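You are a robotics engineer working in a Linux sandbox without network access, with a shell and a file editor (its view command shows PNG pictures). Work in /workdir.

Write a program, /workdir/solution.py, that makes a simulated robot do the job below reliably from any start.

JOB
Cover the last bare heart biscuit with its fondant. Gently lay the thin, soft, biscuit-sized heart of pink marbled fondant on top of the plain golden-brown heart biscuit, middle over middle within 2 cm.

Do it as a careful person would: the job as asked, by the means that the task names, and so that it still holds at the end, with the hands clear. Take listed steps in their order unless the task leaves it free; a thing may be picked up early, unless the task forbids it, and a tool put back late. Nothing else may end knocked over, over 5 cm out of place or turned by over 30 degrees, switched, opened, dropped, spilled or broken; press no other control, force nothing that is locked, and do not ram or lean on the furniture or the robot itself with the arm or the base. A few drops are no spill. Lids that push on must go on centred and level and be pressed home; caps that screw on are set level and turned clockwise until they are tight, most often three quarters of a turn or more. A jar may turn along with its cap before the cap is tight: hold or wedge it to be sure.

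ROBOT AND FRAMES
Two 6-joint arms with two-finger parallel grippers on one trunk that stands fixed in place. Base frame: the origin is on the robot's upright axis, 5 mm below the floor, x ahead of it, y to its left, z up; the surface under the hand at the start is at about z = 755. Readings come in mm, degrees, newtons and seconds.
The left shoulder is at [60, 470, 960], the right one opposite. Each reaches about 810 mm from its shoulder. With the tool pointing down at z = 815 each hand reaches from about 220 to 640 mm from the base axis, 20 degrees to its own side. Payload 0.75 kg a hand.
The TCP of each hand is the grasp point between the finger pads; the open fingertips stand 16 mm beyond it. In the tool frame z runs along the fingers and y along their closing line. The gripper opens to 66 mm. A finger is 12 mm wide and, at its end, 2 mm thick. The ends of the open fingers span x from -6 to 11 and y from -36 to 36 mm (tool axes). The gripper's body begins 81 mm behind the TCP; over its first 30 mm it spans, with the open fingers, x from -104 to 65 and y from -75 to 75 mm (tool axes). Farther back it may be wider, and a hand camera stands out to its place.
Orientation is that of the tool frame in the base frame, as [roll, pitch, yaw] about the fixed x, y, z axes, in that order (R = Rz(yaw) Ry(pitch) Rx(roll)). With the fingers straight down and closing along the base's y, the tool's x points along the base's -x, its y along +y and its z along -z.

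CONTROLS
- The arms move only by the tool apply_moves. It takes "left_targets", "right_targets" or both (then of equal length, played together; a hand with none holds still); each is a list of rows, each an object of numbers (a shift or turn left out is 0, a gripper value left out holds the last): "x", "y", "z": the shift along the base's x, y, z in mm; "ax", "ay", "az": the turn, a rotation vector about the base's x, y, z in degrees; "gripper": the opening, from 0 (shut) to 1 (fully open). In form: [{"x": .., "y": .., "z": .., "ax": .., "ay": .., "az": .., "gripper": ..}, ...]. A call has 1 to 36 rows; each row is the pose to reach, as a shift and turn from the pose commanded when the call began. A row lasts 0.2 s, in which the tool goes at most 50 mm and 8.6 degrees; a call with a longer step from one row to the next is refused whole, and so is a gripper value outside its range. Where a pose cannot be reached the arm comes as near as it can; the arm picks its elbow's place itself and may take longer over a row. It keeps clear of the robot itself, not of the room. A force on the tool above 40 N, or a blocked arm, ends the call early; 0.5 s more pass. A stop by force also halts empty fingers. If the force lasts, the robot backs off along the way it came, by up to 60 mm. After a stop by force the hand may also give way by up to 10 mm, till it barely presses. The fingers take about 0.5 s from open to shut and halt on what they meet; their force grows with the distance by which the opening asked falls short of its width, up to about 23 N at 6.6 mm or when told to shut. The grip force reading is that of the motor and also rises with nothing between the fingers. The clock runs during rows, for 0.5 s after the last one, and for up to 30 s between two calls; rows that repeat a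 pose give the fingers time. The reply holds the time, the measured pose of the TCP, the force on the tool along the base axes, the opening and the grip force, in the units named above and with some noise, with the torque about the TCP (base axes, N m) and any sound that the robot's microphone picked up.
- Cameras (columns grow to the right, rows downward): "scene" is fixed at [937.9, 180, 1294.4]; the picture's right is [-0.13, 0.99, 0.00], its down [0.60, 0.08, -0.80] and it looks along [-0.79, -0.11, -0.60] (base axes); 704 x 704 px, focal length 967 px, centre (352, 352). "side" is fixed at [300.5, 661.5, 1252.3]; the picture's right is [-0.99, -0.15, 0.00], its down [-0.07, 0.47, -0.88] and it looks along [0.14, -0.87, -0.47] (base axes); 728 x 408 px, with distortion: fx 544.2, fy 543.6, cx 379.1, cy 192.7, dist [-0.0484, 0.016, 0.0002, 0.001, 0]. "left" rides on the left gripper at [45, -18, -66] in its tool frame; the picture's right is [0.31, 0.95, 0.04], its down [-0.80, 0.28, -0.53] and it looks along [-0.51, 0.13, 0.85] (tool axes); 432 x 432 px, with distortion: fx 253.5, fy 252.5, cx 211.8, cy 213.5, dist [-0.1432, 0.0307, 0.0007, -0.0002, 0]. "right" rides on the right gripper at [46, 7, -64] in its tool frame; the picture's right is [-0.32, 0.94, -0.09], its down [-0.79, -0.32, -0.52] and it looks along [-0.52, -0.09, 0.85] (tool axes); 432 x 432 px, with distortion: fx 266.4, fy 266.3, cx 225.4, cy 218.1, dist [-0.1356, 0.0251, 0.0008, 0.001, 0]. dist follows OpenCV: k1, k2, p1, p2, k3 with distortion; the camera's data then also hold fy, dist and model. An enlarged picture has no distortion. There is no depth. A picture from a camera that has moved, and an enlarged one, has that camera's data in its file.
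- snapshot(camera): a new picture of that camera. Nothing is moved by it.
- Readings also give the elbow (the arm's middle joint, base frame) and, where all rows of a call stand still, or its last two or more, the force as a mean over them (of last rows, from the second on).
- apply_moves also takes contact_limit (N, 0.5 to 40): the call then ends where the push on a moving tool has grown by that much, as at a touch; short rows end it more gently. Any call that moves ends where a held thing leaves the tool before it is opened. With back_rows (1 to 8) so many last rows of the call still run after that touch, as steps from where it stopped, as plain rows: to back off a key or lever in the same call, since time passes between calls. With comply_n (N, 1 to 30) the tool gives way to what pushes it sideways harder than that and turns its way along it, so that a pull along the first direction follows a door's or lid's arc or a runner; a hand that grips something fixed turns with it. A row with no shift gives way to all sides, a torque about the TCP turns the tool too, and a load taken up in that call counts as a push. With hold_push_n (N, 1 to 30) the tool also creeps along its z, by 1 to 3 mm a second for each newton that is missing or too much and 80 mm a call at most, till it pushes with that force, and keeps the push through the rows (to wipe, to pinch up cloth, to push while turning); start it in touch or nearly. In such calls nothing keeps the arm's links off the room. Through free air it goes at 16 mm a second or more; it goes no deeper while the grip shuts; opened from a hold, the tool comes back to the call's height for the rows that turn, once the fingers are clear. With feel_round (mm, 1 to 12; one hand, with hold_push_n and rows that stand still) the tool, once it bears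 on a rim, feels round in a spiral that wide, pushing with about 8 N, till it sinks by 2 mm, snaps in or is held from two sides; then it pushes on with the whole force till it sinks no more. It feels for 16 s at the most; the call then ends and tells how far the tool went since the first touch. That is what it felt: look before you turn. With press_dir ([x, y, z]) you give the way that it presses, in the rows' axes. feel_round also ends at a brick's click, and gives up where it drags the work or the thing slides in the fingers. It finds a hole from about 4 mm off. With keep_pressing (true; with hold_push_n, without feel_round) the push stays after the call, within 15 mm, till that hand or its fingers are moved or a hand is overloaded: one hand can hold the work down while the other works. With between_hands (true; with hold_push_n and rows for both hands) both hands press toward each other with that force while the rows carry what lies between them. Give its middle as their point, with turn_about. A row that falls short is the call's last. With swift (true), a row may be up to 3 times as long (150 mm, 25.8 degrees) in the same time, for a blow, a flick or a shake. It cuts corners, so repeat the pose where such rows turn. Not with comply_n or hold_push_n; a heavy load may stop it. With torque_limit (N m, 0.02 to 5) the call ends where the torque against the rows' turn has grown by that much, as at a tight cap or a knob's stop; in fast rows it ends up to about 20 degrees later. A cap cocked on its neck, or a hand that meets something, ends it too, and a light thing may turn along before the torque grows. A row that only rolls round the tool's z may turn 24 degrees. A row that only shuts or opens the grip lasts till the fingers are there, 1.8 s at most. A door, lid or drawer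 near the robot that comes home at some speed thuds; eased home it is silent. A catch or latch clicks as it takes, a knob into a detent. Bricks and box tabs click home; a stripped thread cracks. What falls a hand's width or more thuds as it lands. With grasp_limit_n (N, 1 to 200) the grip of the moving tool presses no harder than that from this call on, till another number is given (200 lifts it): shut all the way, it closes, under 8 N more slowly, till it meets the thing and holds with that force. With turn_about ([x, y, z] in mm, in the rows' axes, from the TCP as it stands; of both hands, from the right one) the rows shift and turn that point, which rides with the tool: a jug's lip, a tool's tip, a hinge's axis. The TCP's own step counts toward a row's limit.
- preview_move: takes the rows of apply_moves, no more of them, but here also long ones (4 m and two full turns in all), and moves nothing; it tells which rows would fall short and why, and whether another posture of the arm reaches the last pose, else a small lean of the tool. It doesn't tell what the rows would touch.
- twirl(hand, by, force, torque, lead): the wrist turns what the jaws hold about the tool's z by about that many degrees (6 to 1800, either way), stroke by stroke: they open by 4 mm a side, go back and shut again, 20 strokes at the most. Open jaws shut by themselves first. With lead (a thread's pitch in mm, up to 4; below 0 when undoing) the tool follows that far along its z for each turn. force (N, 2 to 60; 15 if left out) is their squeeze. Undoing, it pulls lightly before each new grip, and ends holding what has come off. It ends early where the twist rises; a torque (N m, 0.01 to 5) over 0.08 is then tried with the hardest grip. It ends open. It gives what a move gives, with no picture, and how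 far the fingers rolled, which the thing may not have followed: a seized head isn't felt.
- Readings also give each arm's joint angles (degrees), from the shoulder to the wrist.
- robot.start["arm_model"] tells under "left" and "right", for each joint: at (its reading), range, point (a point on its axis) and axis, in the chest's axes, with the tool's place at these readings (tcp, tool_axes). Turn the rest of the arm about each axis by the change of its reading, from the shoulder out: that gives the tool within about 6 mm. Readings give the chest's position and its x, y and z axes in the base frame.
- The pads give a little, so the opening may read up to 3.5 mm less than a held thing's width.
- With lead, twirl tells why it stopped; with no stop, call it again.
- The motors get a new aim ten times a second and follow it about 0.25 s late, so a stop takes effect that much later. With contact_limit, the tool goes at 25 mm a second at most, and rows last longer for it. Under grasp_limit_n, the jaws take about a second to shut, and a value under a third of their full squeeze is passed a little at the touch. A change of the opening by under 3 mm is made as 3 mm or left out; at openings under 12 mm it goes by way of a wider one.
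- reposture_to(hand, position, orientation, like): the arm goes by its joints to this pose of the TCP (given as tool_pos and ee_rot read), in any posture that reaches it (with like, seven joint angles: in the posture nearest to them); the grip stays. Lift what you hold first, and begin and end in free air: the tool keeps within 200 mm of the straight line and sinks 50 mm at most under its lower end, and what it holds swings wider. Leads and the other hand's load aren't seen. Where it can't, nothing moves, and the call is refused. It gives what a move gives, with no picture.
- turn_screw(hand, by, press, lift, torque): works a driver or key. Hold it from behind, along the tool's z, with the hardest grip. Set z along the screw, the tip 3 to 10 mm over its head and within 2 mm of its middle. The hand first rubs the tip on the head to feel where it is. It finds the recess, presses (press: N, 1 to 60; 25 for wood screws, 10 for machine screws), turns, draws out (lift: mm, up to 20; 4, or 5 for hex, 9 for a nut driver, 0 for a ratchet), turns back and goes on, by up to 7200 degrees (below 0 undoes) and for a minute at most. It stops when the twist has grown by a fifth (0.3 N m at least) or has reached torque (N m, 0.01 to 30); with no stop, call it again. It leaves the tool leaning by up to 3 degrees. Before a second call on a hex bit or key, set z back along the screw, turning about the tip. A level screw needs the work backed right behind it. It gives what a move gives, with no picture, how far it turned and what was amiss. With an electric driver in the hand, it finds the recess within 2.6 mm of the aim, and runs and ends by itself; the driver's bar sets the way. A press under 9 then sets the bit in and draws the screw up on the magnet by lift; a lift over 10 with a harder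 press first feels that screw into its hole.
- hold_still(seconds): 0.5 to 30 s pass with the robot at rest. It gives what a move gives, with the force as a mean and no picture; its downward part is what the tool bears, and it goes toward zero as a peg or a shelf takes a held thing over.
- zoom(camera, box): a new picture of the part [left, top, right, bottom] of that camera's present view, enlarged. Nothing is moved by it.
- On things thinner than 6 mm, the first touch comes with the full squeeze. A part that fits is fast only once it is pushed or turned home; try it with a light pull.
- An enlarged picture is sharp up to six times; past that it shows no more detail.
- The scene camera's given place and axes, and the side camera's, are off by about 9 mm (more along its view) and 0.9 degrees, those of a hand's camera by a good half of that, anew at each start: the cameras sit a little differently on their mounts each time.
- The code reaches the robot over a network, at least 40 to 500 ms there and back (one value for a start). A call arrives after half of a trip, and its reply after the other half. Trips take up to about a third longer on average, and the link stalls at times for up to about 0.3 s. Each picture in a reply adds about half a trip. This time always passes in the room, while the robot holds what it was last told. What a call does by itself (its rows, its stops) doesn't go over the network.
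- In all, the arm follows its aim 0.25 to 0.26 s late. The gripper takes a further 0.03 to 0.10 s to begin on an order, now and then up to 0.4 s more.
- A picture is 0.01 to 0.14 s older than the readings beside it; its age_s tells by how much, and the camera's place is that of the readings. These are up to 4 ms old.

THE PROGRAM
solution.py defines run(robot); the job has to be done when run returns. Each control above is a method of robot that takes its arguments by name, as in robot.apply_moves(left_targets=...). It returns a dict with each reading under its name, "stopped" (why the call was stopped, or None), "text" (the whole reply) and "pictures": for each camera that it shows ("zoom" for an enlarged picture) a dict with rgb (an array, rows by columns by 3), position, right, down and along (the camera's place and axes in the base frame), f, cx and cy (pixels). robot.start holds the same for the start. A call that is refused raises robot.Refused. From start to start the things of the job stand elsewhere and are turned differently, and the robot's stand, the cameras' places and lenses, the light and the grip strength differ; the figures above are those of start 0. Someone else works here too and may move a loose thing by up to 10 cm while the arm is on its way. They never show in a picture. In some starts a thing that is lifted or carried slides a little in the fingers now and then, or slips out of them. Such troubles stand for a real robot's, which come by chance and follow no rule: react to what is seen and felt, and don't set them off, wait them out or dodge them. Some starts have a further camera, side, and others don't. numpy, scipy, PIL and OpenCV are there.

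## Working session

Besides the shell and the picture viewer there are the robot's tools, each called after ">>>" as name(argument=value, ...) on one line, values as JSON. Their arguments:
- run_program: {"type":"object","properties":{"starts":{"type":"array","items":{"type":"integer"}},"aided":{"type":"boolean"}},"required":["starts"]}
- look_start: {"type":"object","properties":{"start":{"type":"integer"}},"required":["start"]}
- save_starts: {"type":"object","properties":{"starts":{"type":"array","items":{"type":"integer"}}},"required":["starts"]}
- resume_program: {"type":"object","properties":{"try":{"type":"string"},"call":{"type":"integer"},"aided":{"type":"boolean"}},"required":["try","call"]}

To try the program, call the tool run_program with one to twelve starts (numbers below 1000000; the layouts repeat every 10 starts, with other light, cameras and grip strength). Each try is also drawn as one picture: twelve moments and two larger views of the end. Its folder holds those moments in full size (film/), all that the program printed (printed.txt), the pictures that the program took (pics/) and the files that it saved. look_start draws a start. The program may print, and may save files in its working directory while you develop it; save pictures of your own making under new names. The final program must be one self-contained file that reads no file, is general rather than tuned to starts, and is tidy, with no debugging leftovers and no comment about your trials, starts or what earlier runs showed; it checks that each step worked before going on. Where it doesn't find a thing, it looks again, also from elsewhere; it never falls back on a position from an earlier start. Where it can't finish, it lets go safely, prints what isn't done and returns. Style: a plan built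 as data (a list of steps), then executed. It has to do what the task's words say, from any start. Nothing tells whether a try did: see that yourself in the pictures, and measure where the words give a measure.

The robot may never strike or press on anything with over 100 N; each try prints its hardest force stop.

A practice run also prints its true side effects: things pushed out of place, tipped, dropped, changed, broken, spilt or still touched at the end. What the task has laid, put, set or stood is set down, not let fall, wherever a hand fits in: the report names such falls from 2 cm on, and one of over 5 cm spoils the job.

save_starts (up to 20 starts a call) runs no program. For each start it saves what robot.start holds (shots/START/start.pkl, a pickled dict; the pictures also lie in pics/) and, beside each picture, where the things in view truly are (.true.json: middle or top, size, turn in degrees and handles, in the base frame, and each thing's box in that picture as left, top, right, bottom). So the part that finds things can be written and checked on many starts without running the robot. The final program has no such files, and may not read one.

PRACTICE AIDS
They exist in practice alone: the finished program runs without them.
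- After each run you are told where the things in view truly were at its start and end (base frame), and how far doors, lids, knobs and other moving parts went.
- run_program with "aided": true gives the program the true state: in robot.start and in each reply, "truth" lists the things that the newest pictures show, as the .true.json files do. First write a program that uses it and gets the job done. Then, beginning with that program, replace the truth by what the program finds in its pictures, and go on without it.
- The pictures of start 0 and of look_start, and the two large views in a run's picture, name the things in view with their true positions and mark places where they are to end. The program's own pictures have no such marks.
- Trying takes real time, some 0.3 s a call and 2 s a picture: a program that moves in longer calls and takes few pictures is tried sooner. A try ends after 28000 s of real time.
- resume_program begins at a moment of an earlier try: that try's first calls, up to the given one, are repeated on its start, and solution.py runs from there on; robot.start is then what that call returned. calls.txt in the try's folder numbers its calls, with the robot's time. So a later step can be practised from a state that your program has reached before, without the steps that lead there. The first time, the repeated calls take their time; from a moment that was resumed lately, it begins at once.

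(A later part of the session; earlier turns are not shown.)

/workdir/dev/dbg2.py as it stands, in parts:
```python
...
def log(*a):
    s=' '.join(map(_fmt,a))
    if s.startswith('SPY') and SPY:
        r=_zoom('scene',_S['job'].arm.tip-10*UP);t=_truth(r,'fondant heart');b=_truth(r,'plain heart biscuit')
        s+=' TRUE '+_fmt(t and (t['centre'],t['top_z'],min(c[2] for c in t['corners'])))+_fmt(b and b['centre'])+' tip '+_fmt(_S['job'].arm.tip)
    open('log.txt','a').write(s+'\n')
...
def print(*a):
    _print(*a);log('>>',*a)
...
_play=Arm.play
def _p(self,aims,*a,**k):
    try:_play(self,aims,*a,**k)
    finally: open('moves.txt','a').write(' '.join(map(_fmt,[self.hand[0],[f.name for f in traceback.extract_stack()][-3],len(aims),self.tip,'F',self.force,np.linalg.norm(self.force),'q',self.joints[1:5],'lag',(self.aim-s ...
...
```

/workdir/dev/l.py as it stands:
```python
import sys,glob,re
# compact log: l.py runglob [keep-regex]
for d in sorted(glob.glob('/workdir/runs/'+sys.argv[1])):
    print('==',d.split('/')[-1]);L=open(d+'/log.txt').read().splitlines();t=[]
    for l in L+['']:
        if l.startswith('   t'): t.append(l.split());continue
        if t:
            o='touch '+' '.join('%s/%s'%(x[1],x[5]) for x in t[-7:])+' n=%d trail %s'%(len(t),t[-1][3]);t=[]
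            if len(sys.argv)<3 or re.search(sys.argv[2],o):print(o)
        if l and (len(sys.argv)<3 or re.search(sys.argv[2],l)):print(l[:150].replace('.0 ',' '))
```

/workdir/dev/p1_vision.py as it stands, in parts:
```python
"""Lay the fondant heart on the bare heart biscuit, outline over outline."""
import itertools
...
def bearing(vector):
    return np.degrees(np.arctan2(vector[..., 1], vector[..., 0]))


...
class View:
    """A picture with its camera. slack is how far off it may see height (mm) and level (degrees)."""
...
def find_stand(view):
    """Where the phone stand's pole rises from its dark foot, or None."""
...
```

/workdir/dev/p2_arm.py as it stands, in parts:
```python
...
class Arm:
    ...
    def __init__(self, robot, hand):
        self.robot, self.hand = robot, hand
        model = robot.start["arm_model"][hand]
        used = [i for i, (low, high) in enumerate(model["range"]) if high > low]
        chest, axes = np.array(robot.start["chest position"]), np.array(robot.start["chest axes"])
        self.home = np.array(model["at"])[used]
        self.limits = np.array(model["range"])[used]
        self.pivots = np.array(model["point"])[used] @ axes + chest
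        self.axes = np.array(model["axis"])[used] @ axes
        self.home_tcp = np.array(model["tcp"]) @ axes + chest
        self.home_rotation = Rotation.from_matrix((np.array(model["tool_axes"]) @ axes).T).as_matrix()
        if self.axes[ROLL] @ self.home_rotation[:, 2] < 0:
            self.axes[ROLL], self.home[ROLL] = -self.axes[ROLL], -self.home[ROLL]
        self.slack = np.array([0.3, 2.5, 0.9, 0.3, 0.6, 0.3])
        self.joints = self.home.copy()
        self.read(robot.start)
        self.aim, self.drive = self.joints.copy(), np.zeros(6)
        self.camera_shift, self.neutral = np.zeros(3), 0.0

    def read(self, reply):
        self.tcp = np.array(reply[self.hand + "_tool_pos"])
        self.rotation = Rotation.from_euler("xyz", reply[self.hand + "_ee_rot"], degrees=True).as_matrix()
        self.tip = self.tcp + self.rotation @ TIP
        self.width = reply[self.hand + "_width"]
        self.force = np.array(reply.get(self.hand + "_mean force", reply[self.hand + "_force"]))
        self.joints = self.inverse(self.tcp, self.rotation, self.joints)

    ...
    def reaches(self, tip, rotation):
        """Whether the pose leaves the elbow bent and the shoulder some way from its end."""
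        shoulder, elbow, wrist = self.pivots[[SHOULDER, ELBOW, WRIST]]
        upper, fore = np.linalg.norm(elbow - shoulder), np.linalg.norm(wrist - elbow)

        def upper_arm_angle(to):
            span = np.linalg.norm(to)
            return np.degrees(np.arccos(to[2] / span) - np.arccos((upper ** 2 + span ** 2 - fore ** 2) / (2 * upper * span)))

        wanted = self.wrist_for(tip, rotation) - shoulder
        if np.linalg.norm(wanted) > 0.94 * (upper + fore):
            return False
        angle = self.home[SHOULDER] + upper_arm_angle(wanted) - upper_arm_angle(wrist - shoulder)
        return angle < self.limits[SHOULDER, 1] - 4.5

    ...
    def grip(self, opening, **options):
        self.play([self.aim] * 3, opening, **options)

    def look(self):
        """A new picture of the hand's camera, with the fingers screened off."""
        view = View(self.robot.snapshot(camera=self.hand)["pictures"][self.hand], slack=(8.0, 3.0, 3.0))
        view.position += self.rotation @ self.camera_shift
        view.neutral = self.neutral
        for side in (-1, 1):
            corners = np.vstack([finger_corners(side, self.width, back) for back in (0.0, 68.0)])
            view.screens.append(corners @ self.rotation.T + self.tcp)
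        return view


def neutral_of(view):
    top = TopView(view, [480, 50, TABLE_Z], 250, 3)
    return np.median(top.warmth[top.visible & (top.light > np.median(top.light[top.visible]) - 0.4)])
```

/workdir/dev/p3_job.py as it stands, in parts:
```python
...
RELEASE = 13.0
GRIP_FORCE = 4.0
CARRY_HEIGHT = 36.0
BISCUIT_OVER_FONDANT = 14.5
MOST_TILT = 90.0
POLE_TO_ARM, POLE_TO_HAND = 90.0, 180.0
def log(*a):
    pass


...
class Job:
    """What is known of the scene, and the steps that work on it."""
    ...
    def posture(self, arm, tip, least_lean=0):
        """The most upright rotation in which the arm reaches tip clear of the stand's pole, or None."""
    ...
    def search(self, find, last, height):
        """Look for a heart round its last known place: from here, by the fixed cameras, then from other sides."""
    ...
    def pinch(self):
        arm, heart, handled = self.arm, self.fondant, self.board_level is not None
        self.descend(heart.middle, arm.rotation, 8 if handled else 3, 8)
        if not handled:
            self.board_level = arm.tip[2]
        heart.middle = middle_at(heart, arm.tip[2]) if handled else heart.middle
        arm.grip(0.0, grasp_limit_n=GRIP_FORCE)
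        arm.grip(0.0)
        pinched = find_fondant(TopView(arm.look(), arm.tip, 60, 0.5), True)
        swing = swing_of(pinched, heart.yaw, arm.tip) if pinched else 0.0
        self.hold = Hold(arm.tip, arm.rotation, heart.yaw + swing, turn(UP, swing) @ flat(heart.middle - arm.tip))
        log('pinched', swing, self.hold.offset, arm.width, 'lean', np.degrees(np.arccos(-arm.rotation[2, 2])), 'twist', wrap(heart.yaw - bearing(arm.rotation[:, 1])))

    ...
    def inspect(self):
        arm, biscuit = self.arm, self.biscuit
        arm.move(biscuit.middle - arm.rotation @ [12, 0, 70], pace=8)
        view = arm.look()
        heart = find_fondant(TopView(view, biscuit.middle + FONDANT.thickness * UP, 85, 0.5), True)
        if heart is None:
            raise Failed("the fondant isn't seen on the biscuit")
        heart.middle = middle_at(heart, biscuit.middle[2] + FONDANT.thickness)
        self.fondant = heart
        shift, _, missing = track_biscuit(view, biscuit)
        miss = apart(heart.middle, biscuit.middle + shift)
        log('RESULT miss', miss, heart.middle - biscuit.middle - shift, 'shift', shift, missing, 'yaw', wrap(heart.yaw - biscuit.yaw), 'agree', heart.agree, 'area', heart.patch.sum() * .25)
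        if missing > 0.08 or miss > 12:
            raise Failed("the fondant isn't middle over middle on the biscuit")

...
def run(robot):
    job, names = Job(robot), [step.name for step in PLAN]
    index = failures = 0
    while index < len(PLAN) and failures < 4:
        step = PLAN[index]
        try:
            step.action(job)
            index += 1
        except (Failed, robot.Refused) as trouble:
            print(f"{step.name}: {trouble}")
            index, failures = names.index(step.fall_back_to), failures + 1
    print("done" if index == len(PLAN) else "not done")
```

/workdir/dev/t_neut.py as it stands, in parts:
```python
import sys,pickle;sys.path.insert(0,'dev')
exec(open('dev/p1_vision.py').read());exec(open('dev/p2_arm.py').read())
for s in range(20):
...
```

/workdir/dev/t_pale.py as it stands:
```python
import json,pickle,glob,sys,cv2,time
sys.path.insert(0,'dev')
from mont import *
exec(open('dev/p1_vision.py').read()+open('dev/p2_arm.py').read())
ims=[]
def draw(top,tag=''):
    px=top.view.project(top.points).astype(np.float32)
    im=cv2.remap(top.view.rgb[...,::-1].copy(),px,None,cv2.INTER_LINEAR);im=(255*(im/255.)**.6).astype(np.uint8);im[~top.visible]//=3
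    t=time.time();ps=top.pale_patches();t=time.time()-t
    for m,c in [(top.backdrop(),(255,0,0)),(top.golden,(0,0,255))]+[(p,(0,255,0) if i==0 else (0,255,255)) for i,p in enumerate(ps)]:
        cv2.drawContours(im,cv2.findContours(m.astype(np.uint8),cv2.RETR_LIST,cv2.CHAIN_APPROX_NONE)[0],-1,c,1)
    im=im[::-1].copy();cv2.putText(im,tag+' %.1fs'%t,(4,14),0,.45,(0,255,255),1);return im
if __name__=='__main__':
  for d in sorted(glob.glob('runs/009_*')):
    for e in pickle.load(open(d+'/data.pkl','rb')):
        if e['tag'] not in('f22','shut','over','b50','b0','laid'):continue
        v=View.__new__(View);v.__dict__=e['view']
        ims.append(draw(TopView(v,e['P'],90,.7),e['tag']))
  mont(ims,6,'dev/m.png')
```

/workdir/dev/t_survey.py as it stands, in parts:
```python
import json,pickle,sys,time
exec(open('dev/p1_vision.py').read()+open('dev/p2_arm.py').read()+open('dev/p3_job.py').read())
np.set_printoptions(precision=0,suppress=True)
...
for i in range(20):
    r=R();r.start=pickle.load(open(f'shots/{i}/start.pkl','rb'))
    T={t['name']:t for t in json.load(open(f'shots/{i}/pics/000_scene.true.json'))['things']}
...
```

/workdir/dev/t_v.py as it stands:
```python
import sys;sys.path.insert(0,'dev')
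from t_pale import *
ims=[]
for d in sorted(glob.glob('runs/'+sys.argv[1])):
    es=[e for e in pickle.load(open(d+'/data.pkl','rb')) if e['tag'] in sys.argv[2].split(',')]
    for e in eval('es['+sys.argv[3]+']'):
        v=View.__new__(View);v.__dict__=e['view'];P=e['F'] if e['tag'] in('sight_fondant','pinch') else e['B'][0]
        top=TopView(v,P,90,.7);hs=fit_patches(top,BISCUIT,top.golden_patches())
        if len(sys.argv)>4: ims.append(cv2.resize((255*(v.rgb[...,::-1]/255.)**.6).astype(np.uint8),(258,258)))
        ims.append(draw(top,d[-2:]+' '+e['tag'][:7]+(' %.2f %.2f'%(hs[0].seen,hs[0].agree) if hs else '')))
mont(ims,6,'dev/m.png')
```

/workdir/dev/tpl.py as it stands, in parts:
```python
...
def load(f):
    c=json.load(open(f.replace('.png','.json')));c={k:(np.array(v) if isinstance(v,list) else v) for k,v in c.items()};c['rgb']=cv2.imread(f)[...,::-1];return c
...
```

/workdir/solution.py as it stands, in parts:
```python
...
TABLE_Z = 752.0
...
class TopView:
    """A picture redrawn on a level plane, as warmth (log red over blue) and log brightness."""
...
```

View /workdir/dev/m.png

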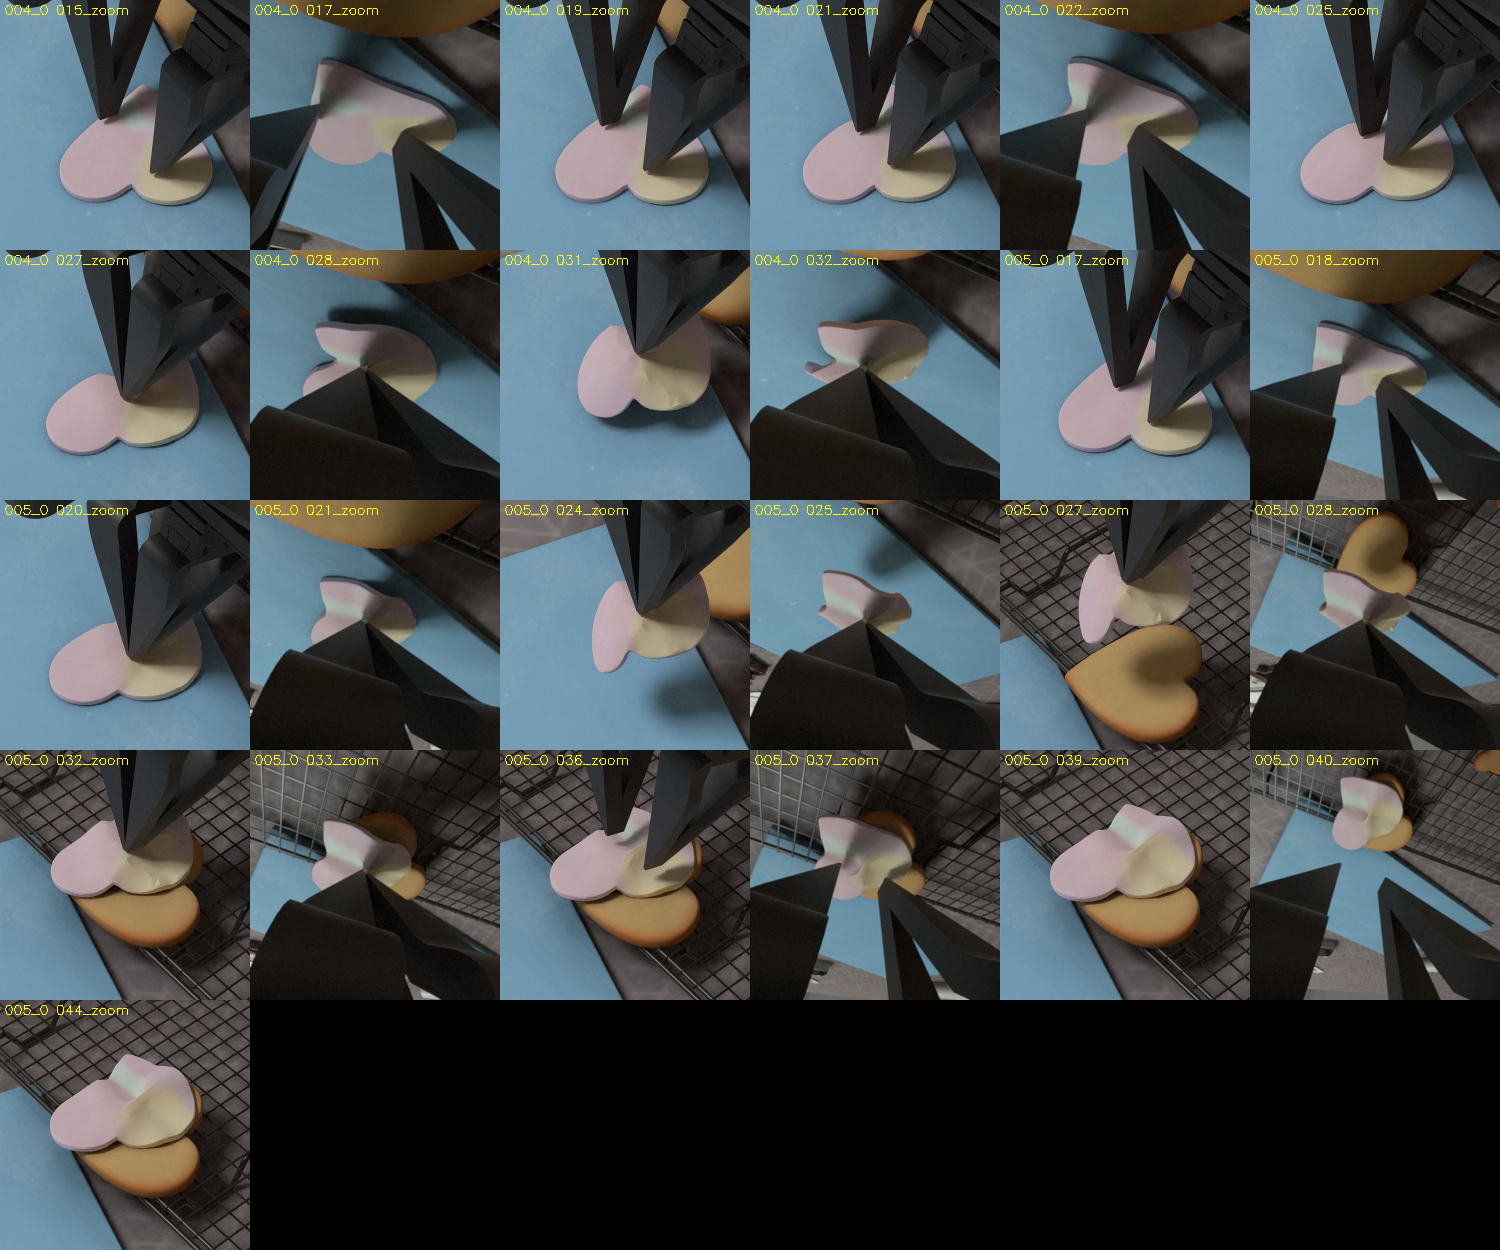

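```bash
cd /workdir && python3 - <<'E'
import re,glob,numpy as np
D=[]
for f in glob.glob('runs/01[012]_*/moves.txt'):
    for l in open(f):
        m=re.search(r'\] ([\d.]+) q \[(\S+) (\S+)',l)
        D.append((float(m[3]),float(m[2]),float(m[1])))
D=np.array(D)
for lo in range(10,100,10):
    d=D[(D[:,0]>=lo)&(D[:,0]<lo+10)]
    if len(d):print(lo,len(d),'q2max %.0f'%d[:,1].max(),'F p50 %.0f p90 %.0f max %.0f'%(*np.percentile(d[:,2],[50,90]),d[:,2].max()))
import pickle,json
src=open('dev/p1_vision.py').read()+open('dev/p2_arm.py').read().replace('0.94 *','SPAN *').replace('- 4.5','- QM')+open('dev/p3_job.py').read()
exec(src)
class R:
    def snapshot(s,camera): return s.start
for i in range(20):
    r=R();r.start=pickle.load(open(f'shots/{i}/start.pkl','rb'))
    T={t['name']:t for c in('scene','side') for t in json.load(open(f'shots/{i}/pics/000_{c}.true.json'))['things']}
    j=Job(r);j.pole=np.median([p for p in (find_stand(View(r.start['pictures'][c])) for c in('scene','side','right')) if p is not None],0)
    if i==0:
        a=j.arms[0];print(a.limits.T,np.linalg.norm(np.diff(a.pivots[[1,2,4]],axis=0),axis=1),np.linalg.norm(a.home_tcp-a.pivots[4]))
    o=[]
    for SPAN,QM in((.98,4.5),(.995,3)):
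        def f(a,n):
            P=np.array(T[n]['centre']);q=j.posture(a,P)
            return '--' if q is None else '%d@%d'%(round(np.degrees(np.arccos(-q[2,2]))),bearing(-q[:,0]))
        o.append(' | '.join(' '.join(f(a,n).rjust(6) for n in('fondant heart','plain heart biscuit')) for a in j.arms))
    print(i,*o,T['fondant heart']['centre'],sep='  ## ')
E
```

```text
10 1 q2max 62 F p50 21 p90 21 max 21
20 2 q2max 65 F p50 21 p90 26 max 28
30 45 q2max 68 F p50 22 p90 33 max 37
40 90 q2max 66 F p50 17 p90 31 max 38
50 332 q2max 63 F p50 14 p90 27 max 32
60 124 q2max 55 F p50 9 p90 25 max 29
70 27 q2max 49 F p50 18 p90 25 max 26
80 4 q2max 16 F p50 19 p90 20 max 20
90 6 q2max 14 F p50 17 p90 18 max 18
[[-175. -104.    2. -175. -105. -175.]
 [ 175.   70.  178.  175.  126.  175.]] [305.89712323 299.94156097] 199.7098144809111
0  ## 18@-39  0@-42 |     --  32@52  ## 16@-39  0@-42 |  52@26  30@52  ## [559.0, 58.0, 764.0]
1  ## 34@-42 12@-44 |  40@22  24@48  ## 34@-42 10@-44 |  40@22  24@48  ## [574.0, 1.0, 749.0]
2  ##     -- 20@-54 | 24@-14   0@46  ##     -- 18@-54 | 24@-14   0@46  ## [575.0, -98.0, 761.0]
3  ## 30@-39 10@-44 |     --  26@49  ## 30@-39  8@-44 |     --  24@49  ## [590.0, 34.0, 758.0]
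4  ## 34@-41 10@-44 |  44@22  24@49  ## 32@-41  8@-44 |  42@22  24@49  ## [581.0, 9.0, 756.0]
5  ##     -- 24@-41 |  36@18  38@44  ## 54@-43 24@-41 |  34@18  36@44  ## [599.0, -34.0, 759.0]
6  ## 42@-42 12@-51 |  44@10   4@49  ## 40@-42 10@-51 |  42@10   2@49  ## [588.0, -14.0, 765.0]
7  ## 50@-43 18@-48 |  32@19  12@46  ## 46@-43 18@-48 |  30@19  10@46  ## [585.0, -33.0, 753.0]
8  ## 16@-39  0@-50 |     --  10@33  ## 16@-39  0@-50 |     --   8@23  ## [556.0, 62.0, 754.0]
9  ## 38@-44  6@-50 |  26@31  10@51  ## 36@-44  2@-50 |  24@31   8@51  ## [560.0, -25.0, 757.0]
10  ## 18@-39  0@-42 |     --  32@52  ## 16@-39  0@-42 |  52@26  30@52  ## [559.0, 58.0, 764.0]
11  ## 34@-42 12@-44 |  36@32  24@48  ## 34@-42 10@-44 |  34@32  24@48  ## [574.0, 1.0, 749.0]
12  ##     -- 20@-54 | 28@-14   0@46  ##     -- 18@-54 | 28@-14   0@46  ## [575.0, -98.0, 761.0]
13  ## 30@-39 10@-44 |     --  26@49  ## 30@-39  8@-44 |     --  24@49  ## [590.0, 34.0, 758.0]
14  ## 34@-41 10@-44 |  44@22  24@49  ## 32@-41  8@-44 |  42@22  24@49  ## [581.0, 9.0, 756.0]
15  ##     -- 24@-41 |   42@8  38@44  ## 54@-43 24@-41 |   40@8  36@44  ## [599.0, -34.0, 759.0]
16  ## 42@-42 12@-51 |  44@10   4@49  ## 40@-42 10@-51 |  40@10   2@49  ## [588.0, -14.0, 765.0]
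17  ## 52@-43 18@-48 |  32@19  12@46  ## 48@-43 18@-48 |  32@19  10@46  ## [585.0, -33.0, 753.0]
18  ## 16@-39  0@-50 |     --  14@13  ## 16@-39  0@-50 |     --   12@3  ## [556.0, 62.0, 754.0]
19  ## 38@-44  6@-50 |  30@11  10@51  ## 36@-44  2@-50 |  28@11   8@51  ## [560.0, -25.0, 757.0]
```

```bash
cd /workdir && python3 dev/l.py '012_start6' 'holds|track' | head -8; python3 dev/t_v.py '012_start[146]' check_hold 0:3 raw
```

```text
== 012_start6
holds 0.19
holds 0.22
holds 0.48
track [-0.8 6.8 0.0] 0.95 0.01
holds 0.02
holds 0.09
holds 0.12
```

View /workdir/dev/m.png

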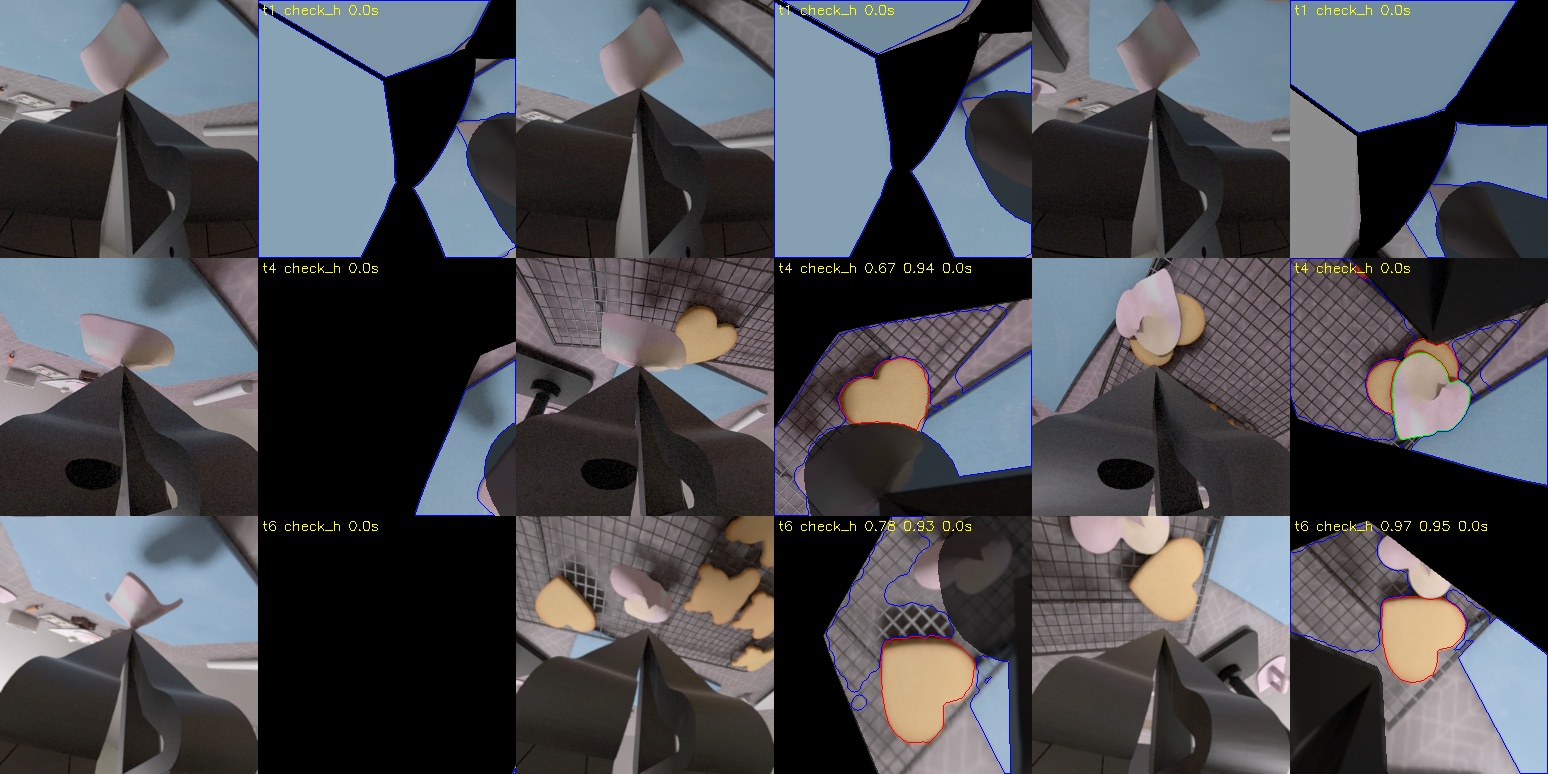

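```bash
cd /workdir && python3 - <<'E'
import re
p=open('dev/p2_arm.py').read()
p=p.replace('0.94 * (upper','0.98 * (upper')
p=p[:p.index('def neutral_of')]+'''def neutral_of(view):
    """The warmth that the grey of table and rack has in this camera."""
    top = TopView(view, [480, 50, TABLE_Z], 250, 3)
    lit = top.visible & (top.light > np.median(top.light[top.visible]) - 0.8)
    return np.median(top.warmth[lit & (top.warmth > -0.2) & (top.warmth < 0.48)])
'''
open('dev/p2_arm.py','w').write(p)
d=open('dev/dbg2.py').read().replace('try:_play(self','try: return _play(self')
open('dev/dbg2.py','w').write(d)
j=open('dev/p3_job.py').read()
j=j.replace('GRIP_FORCE = 4.0','GRIP_FORCE = 4.0\nGAP = 0.0\nBUDGET = 4\nFIRM = 8')
j=j.replace('''        arm.grip(0.0, grasp_limit_n=GRIP_FORCE)
        arm.grip(0.0)
''','''        arm.grip(GAP, grasp_limit_n=GRIP_FORCE)
        arm.grip(GAP)
''').replace('failures < 4','failures < BUDGET').replace('8 if handled else 3, 8)','8 if handled else 3, FIRM)').replace('miss > 12','miss > 16')
open('dev/p3_job.py','w').write(j)
E
cat > dev/mk.py <<'E'
# mk.py "start:K=V,K=V" ... -> solution.py with per-start experiment settings
import sys,pickle
T={}
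for a in sys.argv[1:]:
    ss,kv=a.split(':')
    for s in ss.split(','):
        T[tuple(pickle.load(open(f'/workdir/shots/{s}/start.pkl','rb'))['pictures']['scene']['position'])]=eval(f'dict({kv})')
src=''.join(open(f'/workdir/dev/{f}.py').read() for f in('p1_vision','p2_arm','p3_job','dbg2'))
if T: src+=f'''
_T={ {tuple(map(float,k)):v for k,v in T.items()} }
_run2=run
def run(robot):
    k=min(_T,key=lambda k:np.abs(np.subtract(k,robot.start['pictures']['scene']['position'])).sum())
    globals().update(_T[k]);log('SET',str(_T[k]));_run2(robot)
'''
open('/workdir/solution.py','w').write(src)
print(len(T))
E
python3 dev/mk.py "1,4,6,7:PINCH=26,RELEASE=28,GAP=3.5,BUDGET=1" "11,14,16,17:PINCH=32,RELEASE=34,GAP=6,BUDGET=1"
```

```text
8
```

>>> run_program(starts=[1,4,6,7,11,14,17], aided=true)

```text
start 1: the program ran to its end; ended at 50 s after 34 calls; force stops 0; side effects: none; picture: runs/013_start1/film.png
truly, at the start (base frame, mm): fondant heart middle [574.0, 1.0, 749.0]; plain heart biscuit middle [503.0, 31.0, 761.0], turned -91.0 degrees; phone stand middle [452.0, -207.0, 971.0], turned 45.0 degrees; stitching wheel middle [301.0, -122.0, 745.0], turned -98.0 degrees; toothed wheel middle [310.0, -51.0, 744.0], turned to -0.0 degrees (shut 0.0, open 360.0); teddy bear biscuit middle [435.0, 165.0, 761.0], turned 96.0 degrees; water pot middle [314.0, 172.0, 756.0], turned 141.0 degrees; teddy bear biscuit middle [473.0, 215.0, 761.0], turned 96.0 degrees; teddy bear biscuit middle [481.0, 124.0, 761.0], turned 96.0 degrees; cooling rack middle [459.0, 106.0, 749.0], turned 50.0 degrees; teddy bear biscuit middle [523.0, 172.0, 761.0], turned 96.0 degrees; water brush middle [390.0, 309.0, 745.0], turned 74.0 degrees; fondant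 board middle [648.0, -33.0, 743.0], turned 34.0 degrees; teddy bear biscuit middle [604.0, 177.0, 761.0], turned 96.0 degrees; fondant smoother middle [541.0, -378.0, 764.0], turned 74.0 degrees; lustre dust pot middle [582.0, 346.0, 745.0], turned 117.0 degrees
truly, at the end (base frame, mm): fondant heart middle [571.0, 3.0, 750.0]; plain heart biscuit middle [503.0, 31.0, 761.0], turned -91.0 degrees; fondant board middle [648.0, -33.0, 743.0], turned 34.0 degrees; teddy bear biscuit middle [481.0, 124.0, 761.0], turned 96.0 degrees; cooling rack middle [459.0, 106.0, 749.0], turned 50.0 degrees; teddy bear biscuit middle [604.0, 177.0, 761.0], turned 96.0 degrees; teddy bear biscuit middle [523.0, 172.0, 761.0], turned 96.0 degrees; teddy bear biscuit middle [435.0, 165.0, 761.0], turned 96.0 degrees; phone stand middle [452.0, -207.0, 971.0], turned 45.0 degrees; teddy bear biscuit middle [473.0, 215.0, 761.0], turned 96.0 degrees; heart cutter middle [784.0, -161.0, 750.0], turned 108.0 degrees; toothed wheel middle [310.0, -51.0, 744.0], turned to -0.0 degrees (shut 0.0, open 360.0); teddy bear cutter middle [769.0, -228.0, 748.0], turned 119.0 degrees; stitching wheel middle [301.0, -122.0, 745.0], turned -98.0 degrees; water pot middle [314.0, 172.0, 756.0], turned 141.0 degrees; rolling pin middle [897.0, 111.0, 753.0], turned -65.0 degrees
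truly, parts that move: toothed wheel turns from 0 (shut) to 360 (open) degrees: -0 at the start, -0 to -0 on the way, -0 at the end
sight the biscuit: the fondant isn't in the fingers
not done

start 4: the program ran to its end; ended at 89 s after 58 calls; force stops 0; side effects: none; picture: runs/013_start4/film.png
truly, at the start (base frame, mm): fondant heart middle [581.0, 9.0, 756.0]; plain heart biscuit middle [500.0, 38.0, 769.0], turned 18.0 degrees; teddy bear biscuit middle [444.0, 175.0, 769.0], turned 96.0 degrees; water pot middle [323.0, 214.0, 764.0], turned 94.0 degrees; cooling rack middle [467.0, 115.0, 757.0], turned 49.0 degrees; teddy bear biscuit middle [490.0, 134.0, 769.0], turned 96.0 degrees; teddy bear biscuit middle [483.0, 224.0, 769.0], turned 96.0 degrees; phone stand arm middle [447.0, -267.0, 1179.0], turned to 0.0 degrees (shut 0.0, open 170.0); teddy bear biscuit middle [532.0, 181.0, 769.0], turned 96.0 degrees; phone stand middle [458.0, -186.0, 957.0], turned 20.0 degrees; water brush middle [466.0, 354.0, 752.0], turned 4.0 degrees; teddy bear biscuit middle [613.0, 185.0, 769.0], turned 96.0 degrees; stitching wheel middle [315.0, -112.0, 753.0], turned -66.0 degrees; toothed wheel middle [287.0, -47.0, 752.0], turned to -0.0 degrees (shut 0.0, open 360.0); lustre dust pot middle [546.0, 419.0, 753.0], turned 116.0 degrees; dusting brush middle [637.0, 364.0, 752.0], turned 120.0 degrees
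truly, at the end (base frame, mm): fondant heart middle [501.0, 46.0, 774.0]; plain heart biscuit middle [500.0, 40.0, 769.0], turned 18.0 degrees; cooling rack middle [467.0, 115.0, 757.0], turned 49.0 degrees; teddy bear biscuit middle [490.0, 134.0, 769.0], turned 96.0 degrees; teddy bear biscuit middle [532.0, 181.0, 769.0], turned 96.0 degrees; teddy bear biscuit middle [444.0, 175.0, 769.0], turned 96.0 degrees; teddy bear biscuit middle [613.0, 185.0, 769.0], turned 96.0 degrees; teddy bear biscuit middle [483.0, 224.0, 769.0], turned 96.0 degrees; fondant board middle [655.0, -25.0, 751.0], turned 33.0 degrees; phone stand middle [458.0, -186.0, 957.0], turned 20.0 degrees; phone stand arm middle [447.0, -267.0, 1179.0], turned to 0.0 degrees (shut 0.0, open 170.0); toothed wheel middle [287.0, -47.0, 752.0], turned to -0.0 degrees (shut 0.0, open 360.0); water pot middle [323.0, 214.0, 764.0], turned 94.0 degrees; stitching wheel middle [315.0, -112.0, 753.0], turned -66.0 degrees; water brush middle [466.0, 354.0, 752.0], turned 4.0 degrees; heart cutter middle [778.0, -144.0, 758.0], turned 102.0 degrees
truly, parts that move: phone stand arm turns from 0 (shut) to 170 (open) degrees: 0 at the start, 0 to 0 on the way, 0 at the end; toothed wheel turns from 0 (shut) to 360 (open) degrees: -0 at the start, -0 to -0 on the way, -0 at the end
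done

start 6: the program ran to its end; ended at 48 s after 30 calls; force stops 0; side effects: none; picture: runs/013_start6/film.png
truly, at the start (base frame, mm): fondant heart middle [588.0, -14.0, 765.0]; plain heart biscuit middle [448.0, -19.0, 777.0], turned -146.0 degrees; phone stand middle [437.0, -210.0, 973.0], turned -9.0 degrees; water pot middle [399.0, 228.0, 773.0], turned 110.0 degrees; teddy bear biscuit middle [469.0, 165.0, 777.0], turned 90.0 degrees; phone stand arm middle [387.0, -279.0, 1203.0], turned to 0.0 degrees (shut 0.0, open 170.0); teddy bear biscuit middle [512.0, 210.0, 777.0], turned 90.0 degrees; stitching wheel middle [319.0, -81.0, 761.0], turned -79.0 degrees; cooling rack middle [486.0, 104.0, 765.0], turned 43.0 degrees; teddy bear biscuit middle [510.0, 120.0, 777.0], turned 90.0 degrees; phone clamp middle [323.0, -361.0, 1196.0], slid to -0.0 (shut 0.0, open 26.0); water brush middle [469.0, 317.0, 761.0], turned 11.0 degrees; teddy bear biscuit middle [557.0, 162.0, 777.0], turned 90.0 degrees; toothed wheel middle [305.0, -12.0, 760.0], turned to -0.0 degrees (shut 0.0, open 360.0); teddy bear biscuit middle [638.0, 157.0, 777.0], turned 90.0 degrees; fondant smoother middle [526.0, -372.0, 780.0], turned 85.0 degrees
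truly, at the end (base frame, mm): fondant heart middle [582.0, -19.0, 767.0]; plain heart biscuit middle [448.0, -19.0, 777.0], turned -146.0 degrees; fondant board middle [658.0, -56.0, 760.0], turned 27.0 degrees; teddy bear biscuit middle [510.0, 120.0, 777.0], turned 90.0 degrees; cooling rack middle [486.0, 104.0, 765.0], turned 43.0 degrees; teddy bear biscuit middle [638.0, 157.0, 777.0], turned 90.0 degrees; teddy bear biscuit middle [557.0, 162.0, 777.0], turned 90.0 degrees; teddy bear biscuit middle [469.0, 165.0, 777.0], turned 90.0 degrees; phone clamp middle [323.0, -361.0, 1196.0], slid to -0.0 (shut 0.0, open 26.0); phone stand middle [437.0, -210.0, 973.0], turned -9.0 degrees; teddy bear biscuit middle [512.0, 210.0, 777.0], turned 90.0 degrees; phone stand arm middle [387.0, -279.0, 1203.0], turned to 0.0 degrees (shut 0.0, open 170.0); heart cutter middle [774.0, -193.0, 766.0], turned 58.0 degrees; teddy bear cutter middle [701.0, -260.0, 764.0], turned 130.0 degrees; stitching wheel middle [319.0, -81.0, 761.0], turned -79.0 degrees; toothed wheel middle [305.0, -12.0, 760.0], turned to -0.0 degrees (shut 0.0, open 360.0)
truly, parts that move: phone stand arm turns from 0 (shut) to 170 (open) degrees: 0 at the start, 0 to 0 on the way, 0 at the end; phone clamp slides from 0 (shut) to 26 (open) mm: -0 at the start, -0 to -0 on the way, -0 at the end; toothed wheel turns from 0 (shut) to 360 (open) degrees: -0 at the start, -0 to -0 on the way, -0 at the end
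sight the biscuit: the fondant isn't in the fingers
not done

start 7: the program ran to its end; ended at 96 s after 62 calls; force stops 0; side effects: none; picture: runs/013_start7/film.png
truly, at the start (base frame, mm): fondant heart middle [585.0, -33.0, 753.0]; plain heart biscuit middle [491.0, -16.0, 766.0], turned 53.0 degrees; phone stand middle [427.0, -245.0, 960.0], turned -1.0 degrees; phone stand arm middle [388.0, -320.0, 1188.0], turned to 0.0 degrees (shut 0.0, open 170.0); stitching wheel middle [299.0, -76.0, 749.0], turned -81.0 degrees; water pot middle [378.0, 176.0, 761.0], turned 88.0 degrees; teddy bear biscuit middle [472.0, 150.0, 766.0], turned 88.0 degrees; toothed wheel middle [288.0, -6.0, 748.0], turned to -0.0 degrees (shut 0.0, open 360.0); phone clamp middle [336.0, -408.0, 1181.0], slid to -0.0 (shut 0.0, open 25.0); cooling rack middle [487.0, 87.0, 754.0], turned 41.0 degrees; teddy bear biscuit middle [512.0, 103.0, 766.0], turned 88.0 degrees; teddy bear biscuit middle [517.0, 193.0, 766.0], turned 88.0 degrees; teddy bear biscuit middle [560.0, 143.0, 766.0], turned 88.0 degrees; water brush middle [519.0, 339.0, 749.0], turned 33.0 degrees; fondant smoother middle [494.0, -402.0, 769.0], turned 64.0 degrees; teddy bear biscuit middle [641.0, 136.0, 766.0], turned 88.0 degrees
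truly, at the end (base frame, mm): fondant heart middle [428.0, 10.0, 771.0]; plain heart biscuit middle [425.0, 9.0, 766.0], turned 58.0 degrees; cooling rack middle [487.0, 88.0, 754.0], turned 41.0 degrees; teddy bear biscuit middle [512.0, 103.0, 766.0], turned 88.0 degrees; toothed wheel middle [288.0, -6.0, 748.0], turned to -0.0 degrees (shut 0.0, open 360.0); teddy bear biscuit middle [472.0, 150.0, 766.0], turned 88.0 degrees; stitching wheel middle [299.0, -76.0, 749.0], turned -81.0 degrees; water pot middle [378.0, 176.0, 761.0], turned 88.0 degrees; teddy bear biscuit middle [560.0, 143.0, 766.0], turned 88.0 degrees; teddy bear biscuit middle [517.0, 193.0, 766.0], turned 88.0 degrees; phone stand middle [427.0, -245.0, 960.0], turned -1.0 degrees; teddy bear biscuit middle [641.0, 136.0, 766.0], turned 88.0 degrees; fondant board middle [654.0, -77.0, 748.0], turned 25.0 degrees; water brush middle [519.0, 339.0, 749.0], turned 33.0 degrees; teddy bear cutter middle [675.0, -268.0, 753.0], turned 58.0 degrees; phone stand arm middle [388.0, -320.0, 1188.0], turned to 0.0 degrees (shut 0.0, open 170.0)
truly, parts that move: phone stand arm turns from 0 (shut) to 170 (open) degrees: 0 at the start, 0 to 0 on the way, 0 at the end; toothed wheel turns from 0 (shut) to 360 (open) degrees: -0 at the start, -0 to -0 on the way, -0 at the end; phone clamp slides from 0 (shut) to 25 (open) mm: -0 at the start, -0 to -0 on the way, -0 at the end
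done

start 11: the program ran to its end; ended at 80 s after 57 calls; force stops 3, the hardest at 40 N; side effects: none; picture: runs/013_start11/film.png
truly, at the start (base frame, mm): fondant heart middle [574.0, 1.0, 749.0]; plain heart biscuit middle [503.0, 31.0, 761.0], turned -91.0 degrees; phone stand middle [452.0, -207.0, 971.0], turned 45.0 degrees; phone stand arm middle [479.0, -294.0, 1215.0], turned to 0.0 degrees (shut 0.0, open 170.0); water pot middle [314.0, 172.0, 756.0], turned 141.0 degrees; stitching wheel middle [301.0, -122.0, 745.0], turned -98.0 degrees; teddy bear biscuit middle [435.0, 165.0, 761.0], turned 96.0 degrees; toothed wheel middle [310.0, -51.0, 744.0], turned to -0.0 degrees (shut 0.0, open 360.0); cooling rack middle [459.0, 106.0, 749.0], turned 50.0 degrees; teddy bear biscuit middle [481.0, 124.0, 761.0], turned 96.0 degrees; teddy bear biscuit middle [473.0, 215.0, 761.0], turned 96.0 degrees; teddy bear biscuit middle [523.0, 172.0, 761.0], turned 96.0 degrees; water brush middle [390.0, 309.0, 745.0], turned 74.0 degrees; phone clamp middle [508.0, -400.0, 1207.0], slid to -0.0 (shut 0.0, open 27.0); teddy bear biscuit middle [604.0, 177.0, 761.0], turned 96.0 degrees; fondant smoother middle [541.0, -378.0, 764.0], turned 74.0 degrees
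truly, at the end (base frame, mm): fondant heart middle [500.0, 21.0, 766.0]; plain heart biscuit middle [501.0, 31.0, 761.0], turned -90.0 degrees; cooling rack middle [459.0, 106.0, 749.0], turned 50.0 degrees; teddy bear biscuit middle [481.0, 124.0, 761.0], turned 96.0 degrees; teddy bear biscuit middle [523.0, 172.0, 761.0], turned 96.0 degrees; teddy bear biscuit middle [435.0, 165.0, 761.0], turned 96.0 degrees; fondant board middle [648.0, -33.0, 743.0], turned 34.0 degrees; teddy bear biscuit middle [604.0, 177.0, 761.0], turned 96.0 degrees; teddy bear biscuit middle [473.0, 215.0, 761.0], turned 96.0 degrees; phone stand middle [452.0, -207.0, 971.0], turned 45.0 degrees; toothed wheel middle [310.0, -51.0, 744.0], turned to -0.0 degrees (shut 0.0, open 360.0); water pot middle [314.0, 172.0, 756.0], turned 141.0 degrees; stitching wheel middle [301.0, -122.0, 745.0], turned -98.0 degrees; phone stand arm middle [479.0, -294.0, 1215.0], turned to 0.0 degrees (shut 0.0, open 170.0); water brush middle [390.0, 309.0, 745.0], turned 74.0 degrees; lustre dust pot middle [582.0, 346.0, 745.0], turned 117.0 degrees
truly, parts that move: phone stand arm turns from 0 (shut) to 170 (open) degrees: 0 at the start, 0 to 0 on the way, 0 at the end; toothed wheel turns from 0 (shut) to 360 (open) degrees: -0 at the start, -0 to -0 on the way, -0 at the end; phone clamp slides from 0 (shut) to 27 (open) mm: -0 at the start, -0 to -0 on the way, -0 at the end
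done

start 14: the program ran to its end; ended at 37 s after 30 calls; force stops 0; side effects: none; picture: runs/013_start14/film.png
truly, at the start (base frame, mm): fondant heart middle [581.0, 9.0, 756.0]; plain heart biscuit middle [500.0, 38.0, 769.0], turned 18.0 degrees; phone stand middle [458.0, -186.0, 957.0], turned 20.0 degrees; water pot middle [323.0, 214.0, 764.0], turned 94.0 degrees; teddy bear biscuit middle [444.0, 175.0, 769.0], turned 96.0 degrees; stitching wheel middle [315.0, -112.0, 753.0], turned -66.0 degrees; teddy bear biscuit middle [483.0, 224.0, 769.0], turned 96.0 degrees; toothed wheel middle [287.0, -47.0, 752.0], turned to -0.0 degrees (shut 0.0, open 360.0); teddy bear biscuit middle [490.0, 134.0, 769.0], turned 96.0 degrees; cooling rack middle [467.0, 115.0, 757.0], turned 49.0 degrees; teddy bear biscuit middle [532.0, 181.0, 769.0], turned 96.0 degrees; water brush middle [466.0, 354.0, 752.0], turned 4.0 degrees; teddy bear biscuit middle [613.0, 185.0, 769.0], turned 96.0 degrees; dusting brush middle [637.0, 364.0, 752.0], turned 120.0 degrees; fondant smoother middle [538.0, -357.0, 772.0], turned 101.0 degrees; fondant board middle [655.0, -25.0, 751.0], turned 33.0 degrees
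truly, at the end (base frame, mm): fondant heart middle [581.0, 11.0, 760.0]; plain heart biscuit middle [500.0, 38.0, 769.0], turned 18.0 degrees; fondant board middle [655.0, -25.0, 751.0], turned 33.0 degrees; teddy bear biscuit middle [490.0, 134.0, 769.0], turned 96.0 degrees; cooling rack middle [467.0, 115.0, 757.0], turned 49.0 degrees; teddy bear biscuit middle [532.0, 181.0, 769.0], turned 96.0 degrees; teddy bear biscuit middle [613.0, 185.0, 769.0], turned 96.0 degrees; teddy bear biscuit middle [444.0, 175.0, 769.0], turned 96.0 degrees; phone stand middle [458.0, -186.0, 957.0], turned 20.0 degrees; teddy bear biscuit middle [483.0, 224.0, 769.0], turned 96.0 degrees; heart cutter middle [778.0, -144.0, 758.0], turned 102.0 degrees; teddy bear cutter middle [756.0, -204.0, 756.0], turned 100.0 degrees; stitching wheel middle [315.0, -112.0, 753.0], turned -66.0 degrees; toothed wheel middle [287.0, -47.0, 752.0], turned to -0.0 degrees (shut 0.0, open 360.0); water pot middle [323.0, 214.0, 764.0], turned 94.0 degrees; small fondant heart middle [688.0, -304.0, 753.0]
truly, parts that move: toothed wheel turns from 0 (shut) to 360 (open) degrees: -0 at the start, -0 to -0 on the way, -0 at the end
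sight the biscuit: the fondant isn't in the fingers
not done

start 17: the program ran to its end; ended at 57 s after 41 calls; force stops 1, the hardest at 40 N; side effects: none; picture: runs/013_start17/film.png
truly, at the start (base frame, mm): fondant heart middle [585.0, -33.0, 753.0]; plain heart biscuit middle [491.0, -16.0, 766.0], turned 53.0 degrees; water pot middle [378.0, 176.0, 761.0], turned 88.0 degrees; phone stand arm middle [388.0, -320.0, 1188.0], turned to 0.0 degrees (shut 0.0, open 170.0); teddy bear biscuit middle [472.0, 150.0, 766.0], turned 88.0 degrees; teddy bear biscuit middle [517.0, 193.0, 766.0], turned 88.0 degrees; cooling rack middle [487.0, 87.0, 754.0], turned 41.0 degrees; teddy bear biscuit middle [512.0, 103.0, 766.0], turned 88.0 degrees; phone stand middle [427.0, -245.0, 960.0], turned -1.0 degrees; phone clamp middle [336.0, -408.0, 1181.0], slid to -0.0 (shut 0.0, open 25.0); teddy bear biscuit middle [560.0, 143.0, 766.0], turned 88.0 degrees; water brush middle [519.0, 339.0, 749.0], turned 33.0 degrees; toothed wheel middle [288.0, -6.0, 748.0], turned to -0.0 degrees (shut 0.0, open 360.0); stitching wheel middle [299.0, -76.0, 749.0], turned -81.0 degrees; teddy bear biscuit middle [641.0, 136.0, 766.0], turned 88.0 degrees; lustre dust pot middle [640.0, 346.0, 750.0], turned 90.0 degrees
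truly, at the end (base frame, mm): fondant heart middle [474.0, 31.0, 769.0]; plain heart biscuit middle [491.0, -16.0, 766.0], turned 53.0 degrees; cooling rack middle [487.0, 87.0, 754.0], turned 41.0 degrees; teddy bear biscuit middle [512.0, 103.0, 766.0], turned 88.0 degrees; teddy bear biscuit middle [472.0, 150.0, 766.0], turned 88.0 degrees; water pot middle [378.0, 176.0, 761.0], turned 88.0 degrees; teddy bear biscuit middle [560.0, 143.0, 766.0], turned 88.0 degrees; teddy bear biscuit middle [517.0, 193.0, 766.0], turned 88.0 degrees; toothed wheel middle [288.0, -6.0, 748.0], turned to -0.0 degrees (shut 0.0, open 360.0); stitching wheel middle [299.0, -76.0, 749.0], turned -81.0 degrees; teddy bear biscuit middle [641.0, 136.0, 766.0], turned 88.0 degrees; fondant board middle [654.0, -77.0, 748.0], turned 25.0 degrees; phone stand middle [427.0, -245.0, 960.0], turned -1.0 degrees; water brush middle [519.0, 339.0, 749.0], turned 33.0 degrees; lustre dust pot middle [640.0, 346.0, 750.0], turned 90.0 degrees; dusting brush middle [700.0, 333.0, 749.0], turned 87.0 degrees
truly, parts that move: phone stand arm turns from 0 (shut) to 170 (open) degrees: 0 at the start, 0 to 0 on the way, 0 at the end; phone clamp slides from 0 (shut) to 25 (open) mm: -0 at the start, -0 to -0 on the way, -0 at the end; toothed wheel turns from 0 (shut) to 360 (open) degrees: -0 at the start, -0 to -0 on the way, -0 at the end
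sight the biscuit: the fondant isn't in the fingers
not done
```

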